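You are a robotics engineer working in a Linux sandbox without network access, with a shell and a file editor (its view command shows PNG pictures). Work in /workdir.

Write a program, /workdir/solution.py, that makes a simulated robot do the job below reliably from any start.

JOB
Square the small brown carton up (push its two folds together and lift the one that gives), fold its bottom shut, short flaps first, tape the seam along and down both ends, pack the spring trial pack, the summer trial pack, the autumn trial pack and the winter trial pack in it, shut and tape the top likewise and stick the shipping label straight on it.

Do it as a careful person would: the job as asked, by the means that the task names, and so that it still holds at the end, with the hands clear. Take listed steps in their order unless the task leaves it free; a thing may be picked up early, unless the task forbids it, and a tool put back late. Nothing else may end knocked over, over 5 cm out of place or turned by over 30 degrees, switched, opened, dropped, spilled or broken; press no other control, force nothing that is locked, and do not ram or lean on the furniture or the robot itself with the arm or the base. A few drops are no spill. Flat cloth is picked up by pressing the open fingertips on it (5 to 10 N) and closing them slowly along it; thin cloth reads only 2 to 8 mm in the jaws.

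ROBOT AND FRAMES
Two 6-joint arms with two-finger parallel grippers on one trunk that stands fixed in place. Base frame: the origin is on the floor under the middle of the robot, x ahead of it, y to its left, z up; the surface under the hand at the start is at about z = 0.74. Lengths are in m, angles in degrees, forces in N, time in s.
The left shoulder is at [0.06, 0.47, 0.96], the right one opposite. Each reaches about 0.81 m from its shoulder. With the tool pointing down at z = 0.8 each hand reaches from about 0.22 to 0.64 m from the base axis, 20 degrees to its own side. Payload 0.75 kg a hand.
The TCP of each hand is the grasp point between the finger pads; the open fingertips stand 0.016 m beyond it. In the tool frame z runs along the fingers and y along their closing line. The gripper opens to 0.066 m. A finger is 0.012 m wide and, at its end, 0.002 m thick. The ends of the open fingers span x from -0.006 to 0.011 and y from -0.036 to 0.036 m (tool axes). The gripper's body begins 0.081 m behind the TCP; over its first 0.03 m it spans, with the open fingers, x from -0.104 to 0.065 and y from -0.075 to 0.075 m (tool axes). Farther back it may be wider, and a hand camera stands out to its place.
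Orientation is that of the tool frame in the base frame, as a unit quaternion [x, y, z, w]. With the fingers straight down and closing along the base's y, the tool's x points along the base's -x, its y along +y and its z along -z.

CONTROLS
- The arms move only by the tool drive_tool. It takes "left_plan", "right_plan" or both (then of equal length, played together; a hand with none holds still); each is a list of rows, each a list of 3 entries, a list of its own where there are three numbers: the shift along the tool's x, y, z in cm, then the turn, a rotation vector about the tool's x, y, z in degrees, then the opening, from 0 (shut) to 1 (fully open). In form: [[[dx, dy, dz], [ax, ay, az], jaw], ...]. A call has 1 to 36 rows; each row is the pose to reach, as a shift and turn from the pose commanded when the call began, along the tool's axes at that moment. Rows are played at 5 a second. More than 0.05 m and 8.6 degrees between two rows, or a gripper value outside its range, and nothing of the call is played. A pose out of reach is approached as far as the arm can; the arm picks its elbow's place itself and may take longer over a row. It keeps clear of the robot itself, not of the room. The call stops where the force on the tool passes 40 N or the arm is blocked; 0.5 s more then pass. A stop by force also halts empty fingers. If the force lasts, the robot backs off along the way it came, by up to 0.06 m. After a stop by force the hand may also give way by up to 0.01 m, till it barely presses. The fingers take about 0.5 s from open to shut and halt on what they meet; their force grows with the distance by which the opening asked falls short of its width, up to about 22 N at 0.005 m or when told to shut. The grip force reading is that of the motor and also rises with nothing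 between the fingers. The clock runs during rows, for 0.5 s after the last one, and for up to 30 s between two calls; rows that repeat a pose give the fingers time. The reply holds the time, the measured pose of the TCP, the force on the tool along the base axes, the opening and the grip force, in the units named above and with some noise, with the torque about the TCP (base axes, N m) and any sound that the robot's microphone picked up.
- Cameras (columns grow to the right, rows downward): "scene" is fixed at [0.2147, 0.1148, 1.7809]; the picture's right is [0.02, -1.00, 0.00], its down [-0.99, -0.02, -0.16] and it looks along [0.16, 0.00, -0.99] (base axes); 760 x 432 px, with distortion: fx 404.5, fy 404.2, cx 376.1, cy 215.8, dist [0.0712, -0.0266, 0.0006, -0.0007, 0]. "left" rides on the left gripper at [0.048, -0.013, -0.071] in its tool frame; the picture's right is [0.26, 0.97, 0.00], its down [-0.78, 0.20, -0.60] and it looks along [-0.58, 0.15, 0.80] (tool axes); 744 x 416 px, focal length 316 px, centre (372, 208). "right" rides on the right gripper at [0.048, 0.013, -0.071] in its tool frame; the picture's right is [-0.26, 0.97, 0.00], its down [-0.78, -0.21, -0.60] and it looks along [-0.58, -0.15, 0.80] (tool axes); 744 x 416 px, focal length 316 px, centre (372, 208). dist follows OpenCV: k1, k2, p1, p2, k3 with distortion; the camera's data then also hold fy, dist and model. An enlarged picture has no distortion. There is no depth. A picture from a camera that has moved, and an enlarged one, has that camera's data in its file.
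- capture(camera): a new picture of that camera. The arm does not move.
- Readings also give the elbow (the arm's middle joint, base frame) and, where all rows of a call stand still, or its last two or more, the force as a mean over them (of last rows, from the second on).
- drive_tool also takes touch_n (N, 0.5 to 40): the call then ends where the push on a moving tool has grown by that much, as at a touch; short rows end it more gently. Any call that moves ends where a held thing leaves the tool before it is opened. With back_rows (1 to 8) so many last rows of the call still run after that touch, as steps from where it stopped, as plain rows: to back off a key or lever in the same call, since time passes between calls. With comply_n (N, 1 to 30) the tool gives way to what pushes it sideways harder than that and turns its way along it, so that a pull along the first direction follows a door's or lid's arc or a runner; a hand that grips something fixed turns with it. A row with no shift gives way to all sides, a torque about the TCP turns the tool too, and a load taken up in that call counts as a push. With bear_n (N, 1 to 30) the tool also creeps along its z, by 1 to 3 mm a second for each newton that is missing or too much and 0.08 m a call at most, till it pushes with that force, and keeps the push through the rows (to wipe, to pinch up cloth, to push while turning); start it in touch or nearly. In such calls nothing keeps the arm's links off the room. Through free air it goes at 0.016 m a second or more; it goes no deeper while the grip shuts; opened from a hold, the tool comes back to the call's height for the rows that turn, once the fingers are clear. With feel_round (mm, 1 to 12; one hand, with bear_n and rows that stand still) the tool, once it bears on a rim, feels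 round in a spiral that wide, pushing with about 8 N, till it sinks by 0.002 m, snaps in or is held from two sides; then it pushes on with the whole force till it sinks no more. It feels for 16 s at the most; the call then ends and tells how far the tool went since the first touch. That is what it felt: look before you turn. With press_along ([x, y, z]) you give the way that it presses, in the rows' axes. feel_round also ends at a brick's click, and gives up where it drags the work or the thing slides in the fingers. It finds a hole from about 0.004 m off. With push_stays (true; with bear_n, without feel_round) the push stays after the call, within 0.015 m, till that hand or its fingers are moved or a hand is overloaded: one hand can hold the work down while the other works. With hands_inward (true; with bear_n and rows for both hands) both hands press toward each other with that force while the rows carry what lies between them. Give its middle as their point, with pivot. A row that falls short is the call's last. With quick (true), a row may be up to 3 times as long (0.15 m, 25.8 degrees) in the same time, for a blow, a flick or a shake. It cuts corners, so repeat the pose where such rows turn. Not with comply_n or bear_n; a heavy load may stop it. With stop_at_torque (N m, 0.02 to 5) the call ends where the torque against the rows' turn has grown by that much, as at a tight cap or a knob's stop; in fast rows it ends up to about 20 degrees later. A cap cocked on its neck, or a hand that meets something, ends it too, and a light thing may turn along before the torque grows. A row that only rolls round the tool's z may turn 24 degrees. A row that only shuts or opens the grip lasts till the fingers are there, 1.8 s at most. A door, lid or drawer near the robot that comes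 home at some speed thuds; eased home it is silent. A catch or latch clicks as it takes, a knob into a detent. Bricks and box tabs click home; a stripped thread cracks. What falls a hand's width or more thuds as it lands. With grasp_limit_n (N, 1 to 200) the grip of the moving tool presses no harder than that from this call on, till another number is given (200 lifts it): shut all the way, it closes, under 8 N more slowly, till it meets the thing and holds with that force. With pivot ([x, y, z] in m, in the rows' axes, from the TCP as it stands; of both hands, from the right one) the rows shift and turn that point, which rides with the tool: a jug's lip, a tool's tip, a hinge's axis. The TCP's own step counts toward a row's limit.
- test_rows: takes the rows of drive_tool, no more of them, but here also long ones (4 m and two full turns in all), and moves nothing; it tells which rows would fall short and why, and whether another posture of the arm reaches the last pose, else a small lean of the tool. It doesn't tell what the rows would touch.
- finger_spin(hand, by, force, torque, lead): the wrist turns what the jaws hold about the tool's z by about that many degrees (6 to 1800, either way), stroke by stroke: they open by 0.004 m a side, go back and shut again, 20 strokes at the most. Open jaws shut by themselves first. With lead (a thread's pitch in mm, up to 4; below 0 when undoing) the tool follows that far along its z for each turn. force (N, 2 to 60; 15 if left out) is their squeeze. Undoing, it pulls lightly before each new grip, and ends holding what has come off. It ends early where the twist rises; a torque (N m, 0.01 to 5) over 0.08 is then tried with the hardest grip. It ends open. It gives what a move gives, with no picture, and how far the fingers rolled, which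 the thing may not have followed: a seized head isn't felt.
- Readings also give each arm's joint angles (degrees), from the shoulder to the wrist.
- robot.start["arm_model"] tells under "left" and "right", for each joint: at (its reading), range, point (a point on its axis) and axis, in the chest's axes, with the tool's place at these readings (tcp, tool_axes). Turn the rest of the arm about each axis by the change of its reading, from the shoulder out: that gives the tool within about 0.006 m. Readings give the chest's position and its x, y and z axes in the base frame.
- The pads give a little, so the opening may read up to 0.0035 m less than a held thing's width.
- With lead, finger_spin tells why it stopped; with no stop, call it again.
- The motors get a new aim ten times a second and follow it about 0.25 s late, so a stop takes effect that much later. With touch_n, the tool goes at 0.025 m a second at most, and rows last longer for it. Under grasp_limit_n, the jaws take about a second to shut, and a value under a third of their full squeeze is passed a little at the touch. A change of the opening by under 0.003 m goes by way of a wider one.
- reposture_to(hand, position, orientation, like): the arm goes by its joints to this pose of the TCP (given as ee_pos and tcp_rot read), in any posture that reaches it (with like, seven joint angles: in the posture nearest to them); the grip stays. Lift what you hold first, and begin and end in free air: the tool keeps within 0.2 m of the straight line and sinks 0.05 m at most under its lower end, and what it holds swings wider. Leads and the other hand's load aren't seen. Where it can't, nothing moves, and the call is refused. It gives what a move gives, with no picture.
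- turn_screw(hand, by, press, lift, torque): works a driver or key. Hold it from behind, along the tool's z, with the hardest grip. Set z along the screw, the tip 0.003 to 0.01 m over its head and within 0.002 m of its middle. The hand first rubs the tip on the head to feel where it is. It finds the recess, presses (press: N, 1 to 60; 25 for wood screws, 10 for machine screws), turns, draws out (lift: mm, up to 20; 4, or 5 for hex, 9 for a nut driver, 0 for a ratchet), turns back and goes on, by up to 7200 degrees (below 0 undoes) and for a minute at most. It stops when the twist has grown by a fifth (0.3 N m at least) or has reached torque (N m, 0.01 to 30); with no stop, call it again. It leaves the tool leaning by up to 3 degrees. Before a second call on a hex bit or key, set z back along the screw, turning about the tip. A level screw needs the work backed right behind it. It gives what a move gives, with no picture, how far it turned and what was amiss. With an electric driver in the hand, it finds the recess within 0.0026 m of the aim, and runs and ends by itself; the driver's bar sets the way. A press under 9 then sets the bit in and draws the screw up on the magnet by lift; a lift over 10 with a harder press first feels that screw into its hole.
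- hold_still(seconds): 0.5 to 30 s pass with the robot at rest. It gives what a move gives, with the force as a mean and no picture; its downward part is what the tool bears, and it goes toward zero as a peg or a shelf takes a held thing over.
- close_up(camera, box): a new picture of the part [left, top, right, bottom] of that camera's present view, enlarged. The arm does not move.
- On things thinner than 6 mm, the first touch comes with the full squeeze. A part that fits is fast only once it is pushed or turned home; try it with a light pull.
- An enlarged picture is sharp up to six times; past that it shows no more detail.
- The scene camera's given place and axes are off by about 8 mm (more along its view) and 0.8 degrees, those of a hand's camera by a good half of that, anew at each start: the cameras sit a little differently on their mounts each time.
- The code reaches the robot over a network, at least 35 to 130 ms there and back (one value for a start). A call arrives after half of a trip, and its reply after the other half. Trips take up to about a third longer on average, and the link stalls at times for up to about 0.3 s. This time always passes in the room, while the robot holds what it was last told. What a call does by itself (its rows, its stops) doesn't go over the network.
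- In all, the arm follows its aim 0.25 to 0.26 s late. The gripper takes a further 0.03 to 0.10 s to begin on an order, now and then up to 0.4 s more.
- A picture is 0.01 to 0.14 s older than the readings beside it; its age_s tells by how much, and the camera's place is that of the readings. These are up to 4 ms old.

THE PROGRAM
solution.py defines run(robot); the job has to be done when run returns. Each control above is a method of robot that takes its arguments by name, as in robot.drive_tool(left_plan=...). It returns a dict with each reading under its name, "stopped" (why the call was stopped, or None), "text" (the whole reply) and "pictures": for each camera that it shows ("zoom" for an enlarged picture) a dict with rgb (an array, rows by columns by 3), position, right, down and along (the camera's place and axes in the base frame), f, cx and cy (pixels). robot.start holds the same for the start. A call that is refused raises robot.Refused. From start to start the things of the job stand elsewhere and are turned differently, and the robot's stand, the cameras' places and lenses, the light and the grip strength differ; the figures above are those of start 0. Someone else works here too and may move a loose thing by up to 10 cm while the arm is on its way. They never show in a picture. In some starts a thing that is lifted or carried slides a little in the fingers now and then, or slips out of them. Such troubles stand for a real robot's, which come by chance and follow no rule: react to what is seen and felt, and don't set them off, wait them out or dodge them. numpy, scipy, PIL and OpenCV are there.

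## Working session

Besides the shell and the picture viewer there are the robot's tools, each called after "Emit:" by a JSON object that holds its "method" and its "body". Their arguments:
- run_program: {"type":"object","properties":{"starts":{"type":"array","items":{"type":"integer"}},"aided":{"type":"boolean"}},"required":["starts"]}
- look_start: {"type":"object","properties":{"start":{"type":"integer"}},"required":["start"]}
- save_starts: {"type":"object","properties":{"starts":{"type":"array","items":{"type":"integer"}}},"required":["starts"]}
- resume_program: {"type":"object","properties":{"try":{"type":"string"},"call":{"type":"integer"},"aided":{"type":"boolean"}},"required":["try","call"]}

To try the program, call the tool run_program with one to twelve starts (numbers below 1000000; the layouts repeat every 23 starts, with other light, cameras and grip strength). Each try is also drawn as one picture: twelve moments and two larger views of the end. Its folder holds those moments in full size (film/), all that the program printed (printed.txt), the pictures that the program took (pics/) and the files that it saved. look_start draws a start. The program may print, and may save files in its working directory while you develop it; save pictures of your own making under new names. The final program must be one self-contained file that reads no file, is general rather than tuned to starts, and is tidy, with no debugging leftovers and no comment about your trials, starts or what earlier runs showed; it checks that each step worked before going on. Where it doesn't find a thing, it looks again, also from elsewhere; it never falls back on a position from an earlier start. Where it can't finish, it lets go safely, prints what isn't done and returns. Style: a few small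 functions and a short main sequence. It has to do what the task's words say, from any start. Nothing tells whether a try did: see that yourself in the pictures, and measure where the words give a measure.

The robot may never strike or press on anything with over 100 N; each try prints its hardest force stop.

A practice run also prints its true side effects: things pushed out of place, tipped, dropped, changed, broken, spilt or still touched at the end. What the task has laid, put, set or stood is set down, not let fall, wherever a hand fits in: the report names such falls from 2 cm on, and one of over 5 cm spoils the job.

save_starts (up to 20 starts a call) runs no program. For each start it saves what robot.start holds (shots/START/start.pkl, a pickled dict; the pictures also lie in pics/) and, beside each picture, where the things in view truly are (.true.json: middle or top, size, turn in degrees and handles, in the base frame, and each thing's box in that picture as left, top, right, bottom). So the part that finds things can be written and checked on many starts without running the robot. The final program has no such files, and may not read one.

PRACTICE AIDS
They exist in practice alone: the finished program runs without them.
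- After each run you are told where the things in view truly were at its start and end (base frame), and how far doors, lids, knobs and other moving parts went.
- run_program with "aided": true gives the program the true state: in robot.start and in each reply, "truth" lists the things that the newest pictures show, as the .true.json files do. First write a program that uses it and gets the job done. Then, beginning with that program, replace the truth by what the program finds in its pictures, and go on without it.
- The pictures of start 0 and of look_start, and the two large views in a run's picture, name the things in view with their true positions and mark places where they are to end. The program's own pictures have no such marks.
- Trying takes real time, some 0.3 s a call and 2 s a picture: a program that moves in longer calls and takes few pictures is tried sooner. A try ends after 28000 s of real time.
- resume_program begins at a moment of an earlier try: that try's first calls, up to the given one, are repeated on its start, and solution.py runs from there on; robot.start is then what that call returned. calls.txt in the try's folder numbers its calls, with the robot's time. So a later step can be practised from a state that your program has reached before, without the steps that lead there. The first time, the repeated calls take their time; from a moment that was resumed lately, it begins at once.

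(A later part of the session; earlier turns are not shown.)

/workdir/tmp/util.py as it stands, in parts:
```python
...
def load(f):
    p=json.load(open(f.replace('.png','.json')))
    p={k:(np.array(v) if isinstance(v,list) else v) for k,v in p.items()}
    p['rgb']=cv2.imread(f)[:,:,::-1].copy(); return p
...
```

```bash
cd /workdir; ls; wc -l src/* tmp/*.py; cat b.sh d.sh l.sh
```

```text
__pycache__
b.sh
d.sh
l.sh
pics
runs
shots
solution.py
src
start0
tmp
  151 src/core.py
  153 src/dev.py
   78 src/dev0.py
  174 src/job.py
   96 src/rig.py
  593 tmp/dry.py
   13 tmp/e1.py
   37 tmp/flaps.py
   26 tmp/k.py
   16 tmp/k2.py
    8 tmp/lay.py
   14 tmp/mont.py
    9 tmp/r.py
    6 tmp/t.py
   25 tmp/util.py
 1399 total
#!/bin/bash
# build solution.py for an experiment
cd /workdir; rm -f tmp/counter; cat src/core.py src/rig.py src/job.py src/dev.py "$@" > solution.py; python3 -m py_compile solution.py && date
#!/bin/bash
# dry-run: d.sh 'python code'
cd /workdir; cat src/core.py src/rig.py src/job.py src/dev.py tmp/e1.py > tmp/dry.py; echo "$1" >> tmp/dry.py; python3 tmp/dry.py
#!/bin/bash
# logs and montage of the last K runs:  K=1 N=60 M=12 l.sh [pattern] [cols] [width]
cd /workdir; date; rm -f tmp/a.png; F=""
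for R in $(ls -d runs/* | sort -V | tail -${K:-1}); do echo "== $R"; cat $R/log.txt | grep -v 'stops so far: [0-9]*, the hardest at [0-9]* N$' | cut -c1-${W:-220} | tail -${N:-60}
F="$F $(ls $R/pics/*.png 2>/dev/null | grep -v /000_ | grep -E "${1:-zoom}" | tail -${M:-12})"; done
[ -n "$(echo $F)" ] && python3 tmp/mont.py tmp/a.png ${2:-3} ${3:-500} $F; true
```

```bash
cd /workdir; cat src/core.py src/rig.py
```

```text
import cv2
import numpy as np
from scipy.optimize import least_squares
from scipy.spatial.transform import Rotation

SIDES = ("left", "right")
TABLE = 0.74
TIP = 0.016                      # fingertips beyond the TCP
JAW = 0.066                      # widest opening
LIMITS = np.array([[-175, 175], [-104, 70], [2, 178], [-175, 175], [-105, 126], [-175, 175]], float)
UPPER, CRANK, FORE, HAND = 0.3059, 11.23, 0.3, 0.2
X, Y, Z = np.eye(3)


class Failed(Exception):
    """A step of the job cannot be done."""


# ---------------------------------------------------------------- geometry

def unit(v):
    v = np.asarray(v, float)
    return v / np.linalg.norm(v)


def wrap(a, period=360.0):
    return (a + period / 2) % period - period / 2


def sind(a):
    return np.sin(np.radians(a))


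def cosd(a):
    return np.cos(np.radians(a))


def heading(v):
    return float(np.degrees(np.arctan2(v[1], v[0])))


def shift(*p):
    T = np.eye(4)
    T[:3, 3] = p[0] if len(p) == 1 else p
    return T


def turn(axis, angle, about=(0, 0, 0)):
    T = np.eye(4)
    T[:3, :3] = cv2.Rodrigues(unit(axis) * np.radians(angle))[0]
    T[:3, 3] = np.asarray(about, float) - T[:3, :3] @ about
    return T


def rotvec(T):
    return Rotation.from_matrix(T[:3, :3]).as_rotvec(degrees=True)


def twist(v):
    """Pose from a shift (m) and a rotation vector (degrees)."""
    T = shift(v[:3])
    T[:3, :3] = cv2.Rodrigues(np.radians(np.asarray(v[3:6], float)))[0]
    return T


def inv(T):
    return np.linalg.inv(T)


def apply(T, points):
    return np.asarray(points, float) @ T[:3, :3].T + T[:3, 3]


def tool(p, z, x=None, y=None):
    """Pose at p with its z axis along z and its x (or y) axis as near as may be to the one given."""
    z = unit(z)
    y = unit(np.cross(z, x)) if y is None else unit(np.cross(z, np.cross(y, z)))
    T = shift(p)
    T[:3, :3] = np.column_stack([np.cross(y, z), y, z])
    return T


def tip(p, z, x=None, y=None):
    """Like tool, but p is where the fingertips are."""
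    return tool(p, z, x, y) @ shift(0, 0, -TIP)


# -------------------------------------------------------------- kinematics

def mirror(side):
    return 1.0 if side == "right" else -1.0


def shoulder(side):
    return np.array([0.06, -0.47 * mirror(side), 0.96])


def links(side, q):
    """Frames of the elbow, the wrist and the TCP for joint angles q."""
    s = mirror(side)
    elbow = shift(shoulder(side)) @ turn(Z, s * q[0]) @ turn(Y, q[1]) @ shift(UPPER * sind(CRANK), 0, UPPER * cosd(CRANK))
    wrist = elbow @ turn(Y, q[2] - 90) @ shift(FORE, 0, 0) @ turn(X, s * q[3]) @ turn(Y, q[4])
    return elbow, wrist, wrist @ turn(X, s * q[5]) @ shift(HAND, 0, 0) @ turn(Y, 90)


def joints(side, T, near):
    """Joint angles for the pose T that continue from the angles near; None if it is too far away."""
    s = mirror(side)
    w = T[:3, 3] - HAND * T[:3, 2] - shoulder(side)
    d = np.linalg.norm(w)
    if not 0.05 < d < UPPER + FORE - 0.002:
        return None
    yaw = heading(w)
    lean = heading([w[2], np.hypot(w[0], w[1])]) - np.degrees(np.arccos((UPPER**2 + d * d - FORE**2) / (2 * UPPER * d)))
    pitch = lean + 90 - np.degrees(np.arccos((UPPER**2 + FORE**2 - d * d) / (2 * UPPER * FORE)))
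    M = turn(Y, -pitch) @ turn(Z, -yaw) @ T @ turn(Y, -90)
    a, b, c = heading([-M[2, 0], M[1, 0]]), np.degrees(np.arccos(np.clip(M[0, 0], -1, 1))), heading([M[0, 2], M[0, 1]])
    options = [np.array([s * yaw, lean - CRANK, pitch + 90 - lean + CRANK,
                         near[3] + wrap(s * a + k - near[3]), -b if k else b, near[5] + wrap(s * c + k - near[5])])
               for k in (0, 180)]
    return min(options, key=lambda q: np.abs(q - near).sum())


def margin(q):
    """Degrees to the nearest joint limit."""
    return -99.0 if q is None else float(min((q - LIMITS[:, 0]).min(), (LIMITS[:, 1] - q).min()))


def between(A, B, step, angle, extra=0.0, count=None):
    """Poses from A (left out) to B: a straight line, the fingers swinging the shortest way while they roll."""
    axis = np.cross(A[:3, 2], B[:3, 2])
    swing = heading([A[:3, 2] @ B[:3, 2], np.linalg.norm(axis)])
    axis = axis if swing > 1e-6 else X
    roll = heading((turn(axis, swing) @ A)[:3, :3].T @ B[:3, 0]) + extra
    n = count or int(max(1, np.ceil(np.linalg.norm(B[:3, 3] - A[:3, 3]) / step), np.ceil(np.hypot(swing, roll) / angle)))
    poses = []
    for t in np.arange(1, n + 1) / n:
        T = turn(axis, swing * t) @ A @ turn(Z, roll * t)
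        T[:3, 3] = A[:3, 3] + t * (B[:3, 3] - A[:3, 3])
        poses.append(T)
    return poses


def follow(side, poses, q):
    """The least margin to the joint limits along the poses, and the joint angles at their end."""
    worst = 99.0
    for T in poses:
        p = joints(side, T, q)
        worst = min(worst, margin(p))
        q = q if p is None else p
    return worst, q


# ------------------------------------------------------------------ motion

class Rig:
    """The robot, moved by poses in the base frame."""

    def __init__(self, robot):
        self.robot = robot
        self.last = robot.start
        self.aim = {s: self.pose(s) for s in SIDES}
        self.jaw = {s: float(np.clip(round(self.width(s) / JAW, 1), 0, 1)) for s in SIDES}

    def pose(self, side):
        T = shift(self.last[side + "_ee_pos"])
        T[:3, :3] = Rotation.from_quat(self.last[side + "_tcp_rot"]).as_matrix()
        return T

    def angles(self, side):
        return np.delete(np.array(self.last[side + "_joint angles"], float), 2)

    def width(self, side):
        return self.last[side + "_gripper_width"]

    def force(self, side):
        return np.array(self.last[side + "_ft_force"])

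    def legs(self, side, ways, step, angle):
        """Rows (pose, opening) for each of the ways; a way is a pose, an opening, both, or None to wait."""
        A, jaw, q, legs = self.aim[side], self.jaw[side], self.angles(side), []
        for way in ways:
            B, jaw = way if isinstance(way, tuple) else (A, jaw) if way is None else (A, way) if np.isscalar(way) else (way, jaw)
            tries = []
            for extra in (0, 360, -360):
                poses = between(A, B, step, angle, extra)
                tries.append((*follow(side, poses, q), extra, len(poses)))
                if abs(tries[-1][1][5]) < 178:
                    break
            worst, q, extra, n = max(tries, key=lambda t: t[0])
            if worst < 0:
                self.warn(side, worst, B, q)
            legs.append((A, B, extra, n, jaw))
            A = B
        return legs

    def warn(self, *a):
        pass

    def move(self, left=None, right=None, step=0.03, angle=7.0, **options):
        """Take one or both hands through their ways, in step with each other. Returns False if stopped early."""
        plans = {s: w if isinstance(w, list) else [w] for s, w in zip(SIDES, (left, right)) if w is not None}
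        count = max(len(w) for w in plans.values())
        legs = {s: self.legs(s, w + [None] * (count - len(w)), step, angle) for s, w in plans.items()}
        rows = {s: [] for s in plans}
        for k in range(count):
            n = max(legs[s][k][3] for s in plans)
            for s in plans:
                A, B, extra, _, jaw = legs[s][k]
                rows[s] += [(T, jaw) for T in between(A, B, step, angle, extra, n)]
        total = len(next(iter(rows.values())))
        size = int(np.ceil(total / np.ceil(total / 36)))
        return all(self.play({s: r[k:k + size] for s, r in rows.items()}, options) for k in range(0, total, size))

    def go(self, side, *ways, **options):
        return self.move(**{side: list(ways)}, **options)

    def play(self, rows, options):
        plans = {}
        for s, r in rows.items():
            steps = [(inv(self.aim[s]) @ T, jaw) for T, jaw in r]
            plans[s + "_plan"] = [[(100 * D[:3, 3]).tolist(), rotvec(D).tolist(), float(jaw)] for D, jaw in steps]
        self.last = self.robot.drive_tool(**plans, **options)
        short = "out of reach" in self.last["text"]
        stopped = short or self.last["stopped"]
        for s, r in rows.items():
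            self.aim[s], self.jaw[s] = self.reached(s, r) if stopped else r[-1]
            if short:
                self.aim[s] = self.pose(s)
        return not stopped

    def reached(self, side, rows):
        """The point of the rows' path nearest to where the tool stopped."""
        now, A, near = self.pose(side), self.aim[side], []
        for B, jaw in rows:
            near += [(T, jaw) for T in [A] + between(A, B, 0.001, 0.5)]
            A = B
        return min(near, key=lambda r: np.linalg.norm(r[0][:3, 3] - now[:3, 3]) + 0.002 * np.linalg.norm(rotvec(inv(r[0]) @ now)))

    def look(self, camera):
        return self.robot.capture(camera=camera)["pictures"][camera]

    def resync(self, side, T):
        """Go to a pose by an absolute order, which makes the commanded pose known again."""
        self.last = self.robot.reposture_to(hand=side, position=T[:3, 3].tolist(),
                                            orientation=Rotation.from_matrix(T[:3, :3]).as_quat().tolist())
        self.aim[side] = T
```

```bash
cd /workdir; cat src/job.py src/dev.py tmp/flaps.py
```

```text
# ------------------------------------------------------------------ carton

LENGTH, WIDTH, HEIGHT, FLAP, BOARD = 0.22, 0.15, 0.101, 0.075, 0.0035
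PARK = {"left": (0.30, 0.40, 1.05), "right": (0.30, -0.40, 1.05)}


def place(x, y, yaw=0.0, z=TABLE):
    return shift(x, y, z) @ turn(Z, yaw)


def finger(p, toward, lean, roll=0.0):
    """Fingertips at p, pointing down and leaning toward a heading; at no roll the hand's camera is underneath."""
    return shift(p) @ turn(Z, toward) @ turn(Y, 180 - lean) @ turn(Z, roll) @ shift(0, 0, -TIP)


def lifted(T, height):
    return shift(0, 0, height) @ T


def feel(rig, side, way, force=6):
    """Move until something is touched; False if nothing is."""
    return not rig.go(side, shift(way) @ rig.aim[side], step=0.004, touch_n=force)


def park(rig, *sides):
    rig.move(**{s: (finger(PARK[s], 0, 10), 1.0) for s in sides or SIDES})


def drag_flat(rig, C, goal):
    """Press on the flat carton with both hands and slide it toward the goal, turning it by 50 degrees at most."""
    by = np.clip(wrap(heading(goal[:3, 0]) - heading(C[:3, 0])), -50, 50)
    a, b = apply(C, [0.075, 0, 0.012]), apply(goal, [0.075, 0, 0.012])

    def at(side, t, z):
        toward = 90 * mirror(side) + by * (t - 0.5)
        return finger(a + t * (b - a) + [-0.1 * cosd(toward), -0.1 * sind(toward), z], 50 * mirror(side), 25)

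    rig.move(**{s: [(at(s, 0, 0.12), 0.0), at(s, 0, 0.02)] for s in SIDES})
    depth = {}
    for s in SIDES:
        if not feel(rig, s, -0.045 * Z):
            raise Failed("the flat carton is not under the fingers")
        depth[s] = rig.aim[s][2, 3] - at(s, 0, 0)[2, 3] - 0.002
    rig.move(**{s: [at(s, t, depth[s]) for t in np.linspace(0, 1, 7)] + [None] for s in SIDES}, step=0.012)
    rig.move(**{s: at(s, 1, 0.1) for s in SIDES})


def fold_hands(C):
    """Poses of the hand that blocks the left fold (with its outer finger) and of the one that lifts the right fold."""
    def block(u, z, jaw=1.0):
        return C @ finger([u, 0, z], 0, 30, -90) @ shift(0, -jaw * JAW / 2, 0), jaw

    def push(u, z, lean=10):
        return C @ finger([u, 0, z], 180, lean, 90), 0.0

    return block, push


def settle(rig, side, T, tolerance=0.002):
    """Bring the measured pose to T by aiming off; returns the offset of the aim, to be kept for moves nearby."""
    for _ in range(4):
        error = T[:3, 3] - rig.pose(side)[:3, 3]
        twisted = rotvec(T @ inv(rig.pose(side)))
        if np.linalg.norm(error) < tolerance and np.linalg.norm(twisted) < 2.5:
            break
        A = twist([0, 0, 0, *(0.7 * twisted)]) @ rig.aim[side]
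        A[:3, 3] = rig.aim[side][:3, 3] + 0.9 * error
        rig.go(side, A)


def strain(side, T):
    """How hard a pose is for the arm: zero in the middle of its range, 100 or more out of reach."""
    q = joints(side, T, np.array([0, 0, 90, 0, 60, 0.0]))
    return 100.0 if margin(q) < 0 else max(0, 45 - q[2]) + max(0, 25 - margin(q)) + max(0, 20 - abs(q[4])) + 0.03 * abs(q[5])


# ------------------------------------------------------------------- packs

PACK = np.array([0.052, 0.09, 0.04])


def outline(P, size, n=5):
    """Points all over the footprint of a thing."""
    grid = np.linspace(-0.5, 0.5, n)
    return apply(P, [[a * size[0], b * size[1], 0] for a in grid for b in grid])


def gap(P, size, points):
    """Least distance on the table from the points to the footprint of a thing."""
    return np.linalg.norm(np.maximum(np.abs(apply(inv(P), points)[:, :2]) - np.array(size[:2]) / 2, 0), axis=1).min()


def pack_grip(P):
    """The easiest pose of the left hand, relative to the pack, that takes it across its width."""
    grips = [(abs(lean) * 0.4 + abs(tilt) * 1.2, shift(0, 0, 0.03) @ turn(Z, way) @ turn(X, tilt) @ turn(Y, 180 - lean))
             for way in (90, -90) for lean in range(-30, 41, 10) for tilt in (0, -7, 7, -14, 14)]
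    return min(grips, key=lambda g: g[0] + strain("left", P @ g[1]) + strain("left", lifted(P @ g[1], 0.06)))[1]


def take_pack(rig, P):
    grip = pack_grip(P)
    rig.go("left", (lifted(P @ grip, 0.10), 1.0), lifted(P @ grip, 0.04))
    settle(rig, "left", lifted(P @ grip, 0.04))
    rig.go("left", lifted(rig.aim["left"], -0.04), step=0.012)
    rig.go("left", 0.0)
    if not 0.044 < rig.width("left") < 0.058:
        return None
    rig.go("left", lifted(rig.aim["left"], 0.09), step=0.02)
    return grip


def set_pack(rig, T):
    rig.go("left", lifted(T, 0.09), lifted(T, 0.02))
    settle(rig, "left", lifted(T, 0.02), 0.004)
    feel(rig, "left", -0.035 * Z)
    rig.go("left", 1.0)
    rig.go("left", lifted(rig.aim["left"], 0.09), step=0.02)


def free_spot(others, grip):
    """A place on the left of the table with room for the fingers, clear of the other things."""
    points = np.vstack([outline(P, size) for P, size in others])
    spots = [place(x, y, yaw) for x in np.arange(0.27, 0.62, 0.02) for y in np.arange(0.23, 0.46, 0.02) for yaw in range(-180, 180, 30)]
    room = [min(gap(P, PACK + [0.03, 0, 0], points), 0.49 - outline(P, PACK, 2)[:, 1].max(), outline(P, PACK, 2)[:, 1].min() - 0.17, 0.035) for P in spots]
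    best = np.argsort(room)[::-1][:150]
    return spots[max(best, key=lambda k: 1000 * room[k] - strain("left", spots[k] @ grip))]


def pinch(B, side, swing, inset):
    """Pose of a hand with its fingertips on the middle of the end wall of the box B, the wrist swung round the long axis."""
    s = mirror(side)
    return B @ turn(X, -swing) @ finger([s * (LENGTH / 2 + BOARD - inset), 0, 0], 90 + 90 * s, 55, 180)


def tumble(rig, B, goal, see=lambda *a: 0):
    """Hold the box by its end walls and turn it by a quarter, the near side up; B and goal are at its middle."""
    def both(*ways, **options):
        rig.move(**{s: [(pinch(T, s, swing, inset), 1.0) for T, swing, inset in ways] for s in SIDES}, **options)

    both((lifted(B, 0.12), 0, -0.06), (lifted(B, 0.03), -45, -0.05), (B, -45, -0.02))
    see('near')
    both((B, -45, 0.02), step=0.008)
    see('pinched')
    high = [shift(0, 0, TABLE + 0.18 - T[2, 3]) @ T for T in between(B, goal, 1, 1, count=6)]
    both((shift(0, 0, TABLE + 0.16 - B[2, 3]) @ B, -45, 0.02), step=0.015)
    see('lifted')
    both(*[(T, swing, 0.02) for T, swing in zip(high, np.linspace(-30, 45, 6))], step=0.015, angle=5)
    see('turned')
    both((goal, 45, 0.02), step=0.008)
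    see('down')
    both((goal, 45, -0.01), (goal, 45, -0.05), step=0.01)
    both((lifted(goal, 0.12), 20, -0.07))


def stand_up(rig, B, goal, see=lambda *a: 0):
    """Take the lying tube B by its two near short flaps and stand it on its far end at goal; both are at its middle."""
    def both(*ways, **options):
        rig.move(**{s: [(T @ finger([mirror(s) * 0.11, -0.092, 0.012], 90 + 12 * mirror(s), 62) @ shift(0, 0, -back), jaw) for T, back, jaw in ways]
                    for s in SIDES}, **options)

    both((lifted(B, 0.10), 0.07, 1.0), (lifted(B, 0.01), 0.045, 1.0))
    see('near')
    both((lifted(B, 0.005), 0, 1.0), step=0.012)
    rig.move(0.0, 0.0)
    see('gripped')
    high = [shift(0, 0, TABLE + 0.03 + 0.1255 * sind(a) + 0.075 * cosd(a) - T[2, 3]) @ T @ turn(X, -a) for T, a in zip(between(B, goal, 1, 1, count=6), range(15, 91, 15))]
    both((shift(0, 0, TABLE + 0.13 - B[2, 3]) @ B, 0, 0.0), *[(T, 0, 0.0) for T in high], step=0.015, angle=5)
    see('turned')
    both((lifted(goal, 0.003) @ turn(X, -90), 0, 0.0), step=0.008)
    see('down')
    rig.move(1.0, 1.0)
    rig.move(**{s: finger(apply(goal, [mirror(s) * 0.125, 0.012, 0.15]), 90 + 90 * mirror(s), 10, 90 * mirror(s)) for s in SIDES}, step=0.012)


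# ================= development only
import pickle, time, os, sys, json
np.set_printoptions(precision=4, suppress=True, linewidth=200)
LOG=open('log.txt','a') if os.path.basename(os.path.dirname(os.getcwd()))=='runs' else sys.stdout
def log(*a):
    print(*a,file=LOG); LOG.flush()
class Spy:
    def __init__(s,robot):
        s.g=None; s.r=robot; s.start=robot.start; s.Refused=robot.Refused; s.n=0; s.truth={}; s.note(robot.start); s.hist=[]
    def note(s,r):
        if 'truth' in r:
            s.now={t['name'].replace('small brown carton','C').strip():t for t in r['truth']}
            s.truth.update(s.now)
    def __getattr__(s,name):
        f=getattr(s.r,name)
        def call(**kw):
            if s.g is not None and s.n: snap(s.g,str(s.n))
            r=f(**kw); s.n+=1; s.note(r)
            s.hist.append((s.n,name,kw,{k:v for k,v in r.items() if k!='pictures'}))
            lines=[l for l in r['text'].split('\n') if not l.strip().startswith(('clock','left_','right_','chest','left j','right j','stops so far')) and l.strip() and 'times; it has' not in l]
            if (r.get('stopped') and 'as much as was asked' not in r['stopped']) or (not r.get('stopped') and lines and name not in('capture','close_up')): log('  #%d %s:'%(s.n,name),str(r.get('stopped') or '')[:90],'|',' / '.join(l[:200] for l in lines if l not in str(r.get('stopped')) and str(r.get('stopped')) not in l))
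            return r
        return call
Rig.warn=lambda s,side,worst,B,q: log('  LIMIT',side,round(worst,1),B[:3,3],q.round(0))
def show(g,h,tag=''):
    P=g.pose(h); A=g.aim[h]
    log(tag,h[0],'#%d t%.0f'%(g.robot.n,g.last['clock']),'p',P[:3,3],'e',((P-A)[:3,3]*1000).round(0),rotvec(P@inv(A)).round(1),'F',g.force(h),'M',g.last[h+'_moment'],'w',g.width(h),'q',g.angles(h).round(0))
def st(g,tag='',cap=False):
    if cap: g.look('scene')
    t=g.robot.now
    s=' '.join(''.join(w[0] for w in k.split()[1:])+'=%.1f'%v['now'] for k,v in sorted(t.items()) if 'now' in v)
    c=t.get('C')
    log(tag,'#%d'%g.robot.n,s,'|',(c['centre'],c['yaw'],c['tilt']) if c else None,'| F',g.force('left'),g.force('right'))
def project(pic,P):
    d=np.array(P,float)-pic['position']
    x=d@pic['right']/(d@pic['along']); y=d@pic['down']/(d@pic['along'])
    if 'dist' in pic:
        k1,k2,p1,p2,k3=pic['dist']; r2=x*x+y*y; s=1+k1*r2+k2*r2*r2+k3*r2**3
        x,y=x*s+2*p1*x*y+p2*(r2+2*x*x),y*s+p1*(r2+2*y*y)+2*p2*x*y
    return np.stack([pic['cx']+pic['f']*x,pic['cy']+pic.get('fy',pic['f'])*y],-1)
def peek(g,P,half=130,cam='scene'):
    pic=g.scene0 if cam=='scene' else g.look(cam)
    u,v=project(pic,P); H,W=pic['rgb'].shape[:2]
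    hw=half*(pic['f']/450 if cam=='scene' else 1); hh=hw*H/W
    u=np.clip(u,hw,W-hw); v=np.clip(v,hh,H-hh)
    return g.robot.close_up(camera=cam,box=[int(u-hw),int(v-hh),int(u+hw),int(v+hh)])
def snap(g,name,**extra):
    os.makedirs('ck',exist_ok=True)
    d={k:v for k,v in g.__dict__.items() if k not in('robot','scene0')}
    d['last']={k:v for k,v in d['last'].items() if k!='pictures'}
    pickle.dump((d,extra,g.robot.n,g.robot.truth,{k:(v if k!='rgb' else np.zeros(v.shape[:2]+(0,))) for k,v in g.scene0.items()}),open('ck/%s.pkl'%name,'wb'))
def checkpoint(g,name,**extra):
    snap(g,name,**extra); log('CHECKPOINT',name,'call',g.robot.n,'t',g.last['clock'])
def begin(robot,run=None,name=None):
    spy=Spy(robot)
    if run is None:
        g=Rig(spy); g.scene0=robot.start.get('pictures',{}).get('scene') or g.look('scene'); spy.g=g; return g,{}
    import glob
    d,extra,n,truth,scene0=pickle.load(open(glob.glob('/workdir/runs/%s*/ck/%s.pkl'%(run if isinstance(run,str) else '%03d_'%run,name))[0],'rb')); g=Rig.__new__(Rig); g.__dict__.update(d); g.robot=spy; spy.n=n; spy.truth={**truth,**spy.truth}
    g.scene0=scene0; spy.g=g; log('resumed at',n,'clock',g.last['clock'],robot.start.get('clock'))
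    return g,extra
def CF(g):
    t=g.robot.truth
    if 'C' in g.robot.now or 'C inside' not in g.robot.now:
        c=t['C']; return shift(c['centre'][0],c['centre'][1],0.74)@turn(Z,c['yaw'])
    c=t['C inside']; return shift(c['top'][0],c['top'][1],0.74)@turn(Z,c['yaw'])@shift(0,0.045,0)
def touch(g,h,d=(0,0,-0.05),n=6):
    return not g.go(h,shift(d)@g.aim[h],step=0.004,touch_n=n)
def watch(side,P,frm,d=0.25):
    """pose from which the hand's camera looks at P from the direction frm"""
    s=mirror(side); al=unit([-0.58,-0.15*s,0.80]); dn=unit([-0.78,-0.21*s,-0.60])
    cam=tool([0.048,0.013*s,-0.071],al,y=dn); frm=unit(frm)
    return tool(np.array(P)+d*frm,-frm,y=Z)@inv(cam)
def wall(g):
    t=g.robot.now
    for k in('C left wall','C right wall'):
        if k in t: return t[k]['now']
    return 180-t['C back wall']['now']

def variant(options):
    import fcntl
    with open('/workdir/tmp/counter','a+') as f:
        fcntl.flock(f,fcntl.LOCK_EX); f.seek(0); n=len(f.read()); f.write('x')
    v=options[n%len(options)]; log('VARIANT',v,time.strftime('%H:%M:%S')); return v
ROLLER=np.array([0.106,-0.060,0])
def gun_at(p,travel,phi):
    travel=unit(travel); down=-Z
    G=np.eye(4); G[:3,0]=cosd(phi)*down+sind(phi)*travel; G[:3,1]=sind(phi)*down-cosd(phi)*travel; G[:3,2]=np.cross(travel,down)
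    G[:3,3]=np.array(p)-G[:3,:3]@ROLLER; return G
NAMES=('spring','summer','autumn','winter')
def TP(g,name):
    t=g.robot.truth[name]; return place(t['centre'][0],t['centre'][1],t['yaw'])
def clear_packs(g):
    for n in NAMES:
        g.look('scene') if n=='spring' else None
        P=TP(g,n+' trial pack'); o=outline(P,PACK,2)
        if o[:,1].min()<0.18 and o[:,0].min()<0.55:
            grip=take_pack(g,P); show(g,'left',n)
            if grip is None: log('MISSED',n); g.go('left',1.0); g.go('left',lifted(g.aim['left'],0.1)); continue
            S=free_spot([(TP(g,m+' trial pack'),PACK) for m in NAMES if m!=n]+[(TP(g,'label feeder'),[0.12,0.20])],grip)
            set_pack(g,S@grip); g.look('scene'); g.robot.truth[n+' trial pack']={'centre':S[:3,3],'yaw':heading(S[:3,0])}; log(n,'to',S[:2,3],heading(S[:3,0]),g.robot.now.get(n+' trial pack',{}).get('centre'))
def dump(g,*keys):
    for k,v in sorted(g.robot.now.items()):
        if k.startswith(keys or 'C'): log('   ',k,{a:b for a,b in v.items() if a not in('name','box','moves','shut_open','handles','size')})
def stroke(g,side,ways,q=None):
    A=g.aim[side]; q=g.angles(side); w=99
    for B in ways:
        m,q=follow(side,between(A,B,0.02,5),q); w=min(w,m); A=B
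    return w,q
def BF(g):
    t=g.robot.now.get('C inside') or g.robot.truth['C inside']
    return place(t['top'][0],t['top'][1],t['yaw'],0.917 if t['top'][2]>0.88 else 0.845)
class Dry:
    """kinematic stand-in for the robot"""
    Refused=Exception
    def __init__(s,aim=None,q=None):
        s.aim=aim or {h:finger(PARK[h],0,10) for h in SIDES}; s.q=q or {h:joints(h,s.aim[h],np.array([0,0,90,0,60,0.])) for h in SIDES}
        s.w={h:0.066 for h in SIDES}; s.t=0; s.verbose=False; s.start=s.reply()
    def reply(s):
        r={'clock':s.t,'text':'','stopped':None,'pictures':{'scene':{'rgb':np.zeros((432,760,3)),'position':np.array([.2,0,1.8]),'right':-Y,'down':-X,'along':-Z,'f':400,'cx':380,'cy':216}}}
        for h in SIDES:
            r.update({h+'_ee_pos':s.aim[h][:3,3].tolist(),h+'_tcp_rot':Rotation.from_matrix(s.aim[h][:3,:3]).as_quat().tolist(),h+'_joint angles':np.insert(s.q[h],2,0).tolist(),h+'_gripper_width':s.w[h],h+'_ft_force':[0,0,0],h+'_moment':[0,0,0]})
        return r
    def drive_tool(s,**kw):
        out=''
        for h in SIDES:
            rows=kw.get(h+'_plan')
            if not rows: continue
            n=len(rows)
            A=s.aim[h]; worst=99; fast=0; low=99
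            for d,a,j in rows:
                T=A@twist([*(np.array(d)/100),*a]); q=joints(h,T,s.q[h]); worst=min(worst,margin(q))
                if q is not None: fast=max(fast,np.abs(q-s.q[h]).max()); s.q[h]=q; low=min(low,q[2])
            s.aim[h]=T; s.w[h]=j*JAW
            out+=' %s m%.0f f%.0f e%.0f %s'%(h[0],worst,fast,low,s.q[h].round(0))
        s.t+=n/5+0.5; print('  dry t%.0f'%s.t,out); return s.reply()
    def capture(s,**k): return s.reply()
    close_up=hold_still=capture
def dry(): return Rig(Dry())
def GF(g):
    t=g.robot.truth['red tape gun']; return place(t['centre'][0],t['centre'][1],t['yaw'],0.769)@shift(0.036,0.008,0)
def hold(beta): return tool([-0.078,-0.024,0],[sind(beta),0,-cosd(beta)],x=X)
def gunlog(g):
    t=g.robot.now.get('red tape gun'); return t and (t['centre'],t['yaw'],t['tilt'],t['handles'])
def gun_true(g):
    t=g.robot.truth['red tape gun']; c=np.array(t['centre']); d=np.array(t['handles'][0])-c
    y=(g.pose('right')@inv(hold(45)))[:3,1]
    A=tool(c,d,y=y); R=tool([-0.036,-0.008,0],[-0.0943,-0.0167,0],y=Y)
    return A@inv(R)
def roller(g,B):
    G=inv(B)@gun_true(g); return 'roller',apply(G,ROLLER),'phi %.0f side %.0f'%(heading([-G[2,0],-G[0,0]]),np.degrees(np.arcsin(G[2,2])))
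def short_arc(a,r=0.055):
    """u (from the middle) and height of a fingertip on the outside of a short flap folded by a"""
    return 0.1118-r*sind(a)+0.005*cosd(a), -0.004+r*cosd(a)+0.002*sind(a)
def long_frame(B,far,a):
    """frame on the hinge of a long flap folded by a: z along the flap"""
    return B@shift(0,far*0.0768,0)@turn(X,far*a)
def flaps(g,B,see):
    def S(s,u,z,lean=12,v=0.0,tilt=0): return B@shift(0,v,z)@turn(X,tilt)@finger([mirror(s)*u,0,0],90+90*mirror(s),lean,90*mirror(s))
    g.move(**{s:[(S(s,0.14,0.13),0.0),S(s,0.135,0.05)] for s in SIDES}); see('ready')
    g.move(**{s:[S(s,*short_arc(a)) for a in (0,25,50,75,90,102)] for s in SIDES},step=0.008); see('short')
    g.move(S('left',0.055,-0.014,0,-0.005,5),S('right',0.07,-0.010,55),step=0.008,angle=5); see('leaned')
    g.move([(S('left',0.055*(1-k),-0.015,0,-0.008,10),min(1,1.15*k)) for k in np.linspace(0,1,8)[1:]]+[None],None,step=0.008); see('wedge')
    def G(a,u=0.085,r=0.05): return long_frame(B,1,a)@finger([u,0,r],180,78,180)
    g.move(None,[S('right',0.15,0.04,55),(G(0,0.15),0.7)]); see('alone')
    g.move(None,[G(0),0.0],step=0.012); see('gripped')
    g.move(None,[G(a) for a in (15,30,45)],step=0.008,angle=5); see('45')
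    checkpoint(g,'45',B=B)
    longs(g,B,see)
def longs(g,B,see):
    def G(far,a,u=0.088,r=0.052): return long_frame(B,far,a)@finger([u,0,r],180,78,180)
    def pin(z): return B@shift(-0.012,0.028,z)@turn(X,-6)@finger([0,0,0],0,22,-90)
    def both(z): return B@finger([-0.03,0,z],0,30)
    g.move([0.3,(shift(0,0.01,0.095)@g.aim['left']@turn(X,10),0.0)],None,step=0.015); see('out')
    g.move([pin(0.08),pin(0.05),pin(0.03),pin(0.003)],[G(1,58),G(1,70),G(1,82),None],step=0.015,angle=5); see('pinned')
    g.move([None,pin(-0.003),pin(-0.010)],[0.15,G(1,84,0.115),G(1,84,0.15)],step=0.008); see('let go')
    g.move(None,[(G(-1,0,0.15),0.7)]); g.move(None,[G(-1,0),0.0],step=0.012); see('gripped')
    g.move(None,[G(-1,a) for a in (15,30,45)],step=0.008,angle=5); see('45')
    g.move([pin(0.075),(both(0.075),1.0)],[None,G(-1,70)],step=0.012); see('above')
    g.move([both(0.03),both(0.003)],[G(-1,82),None],step=0.008); see('on')
    g.move([None,both(-0.003),both(-0.014)],[0.15,G(-1,84,0.115),G(-1,84,0.15)],step=0.008); see('both')
    g.move(None,[lifted(G(-1,45,0.19),0.05)]); park(g,'right')
    checkpoint(g,'both',B=B)
def run(robot):
    g,x=begin(robot,'030','45')
    def see(tag):
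        peek(g,[0.35,0,0.92],100); st(g,tag)
    longs(g,x['B'],see); see('parked')
```

```bash
cd /workdir; ls runs | tail -22; ls runs/038*; cat tmp/util.py tmp/mont.py; ls shots/11 shots/11/pics; cat shots/11/pics/*scene*.true.json | python3 -c "
import json,sys
for t in json.load(sys.stdin): print(t)" | cut -c1-330
```

```text
020_start8
021_start8
022_start11
023_start11
023_start16
024_start11
024_start8
025_start11
026_start11
027_start11
028_start11
029_start11
030_start11
031_start11
032_start11
033_start11
034_start11
035_start11
036_start11
037_start11
038_start11
039_start11
calls.txt
ck
film
film.png
log.txt
pics
printed.txt
solution.py
import sys, json, numpy as np, cv2
sys.path.insert(0,'/workdir/src')
from dev0 import *
def load(f):
    p=json.load(open(f.replace('.png','.json')))
    p={k:(np.array(v) if isinstance(v,list) else v) for k,v in p.items()}
    p['rgb']=cv2.imread(f)[:,:,::-1].copy(); return p
def rect(pic,c,yaw,z,w,h,res=0.0005,grid=True):
    # image: right = local x, up = local y
    xs=(np.arange(int(w/res))+.5)*res-w/2; ys=h/2-(np.arange(int(h/res))+.5)*res
    X,Y=np.meshgrid(xs,ys); P=np.stack([X,Y,0*X],-1)@Rz(yaw).T+[c[0],c[1],z]
    uv=project(pic,P).astype(np.float32)
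    im=cv2.remap(pic['rgb'],uv[...,0]-.5,uv[...,1]-.5,cv2.INTER_CUBIC)
    if grid:
        ov=im.copy()
        for k in range(-40,41):
            x=int((k*0.01+w/2)/res); y=int((h/2-k*0.01)/res)
            col=(255,255,0) if k%5==0 else (200,200,200)
            cv2.line(ov,(x,0),(x,im.shape[0]),col,1); cv2.line(ov,(0,y),(im.shape[1],y),col,1)
        im=cv2.addWeighted(im,.75,ov,.25,0)
        for k in range(-40,41,5):
            x=int((k*0.01+w/2)/res); y=int((h/2-k*0.01)/res)
            cv2.putText(im,str(k),(x+2,12),0,.45,(255,255,0),1); cv2.putText(im,str(k),(2,y-2),0,.45,(255,255,0),1)
    return im
def save(f,im): cv2.imwrite(f,im[:,:,::-1])
import sys,cv2,numpy as np,os,json
out,cols,w=sys.argv[1],int(sys.argv[2]),int(sys.argv[3]); ims=[]
for f in sys.argv[4:]:
    im=cv2.imread(f)
    try:
        j=json.load(open(f[:-4]+'.json'))
        if j['down'][2]>0.3: im=im[::-1,::-1]
    except Exception: pass
    h=int(w*0.565); s=min(w/im.shape[1],h/im.shape[0]); im=cv2.resize(im,None,fx=s,fy=s,interpolation=cv2.INTER_AREA)
    if im.mean()<80: im=(255*(im/255.)**0.7).astype(np.uint8)
    c=np.zeros((h,w,3),np.uint8); c[:im.shape[0],:im.shape[1]]=im[:h,:w]
    p=f.split('/'); cv2.putText(c,(p[1].split('_')[-1]+' ' if p[0]=='runs' else '')+p[-1][:-4],(2,12),0,0.45,(0,255,255),1); ims.append(c)
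while len(ims)%cols: ims.append(np.zeros_like(ims[0]))
cv2.imwrite(out,np.vstack([np.hstack(ims[k:k+cols]) for k in range(0,len(ims),cols)]))
shots/11:
pics
start.pkl

shots/11/pics:
000_left.json
000_left.png
000_left.true.json
000_right.json
000_right.png
000_right.true.json
000_scene.json
000_scene.png
000_scene.true.json
time_s
things
```

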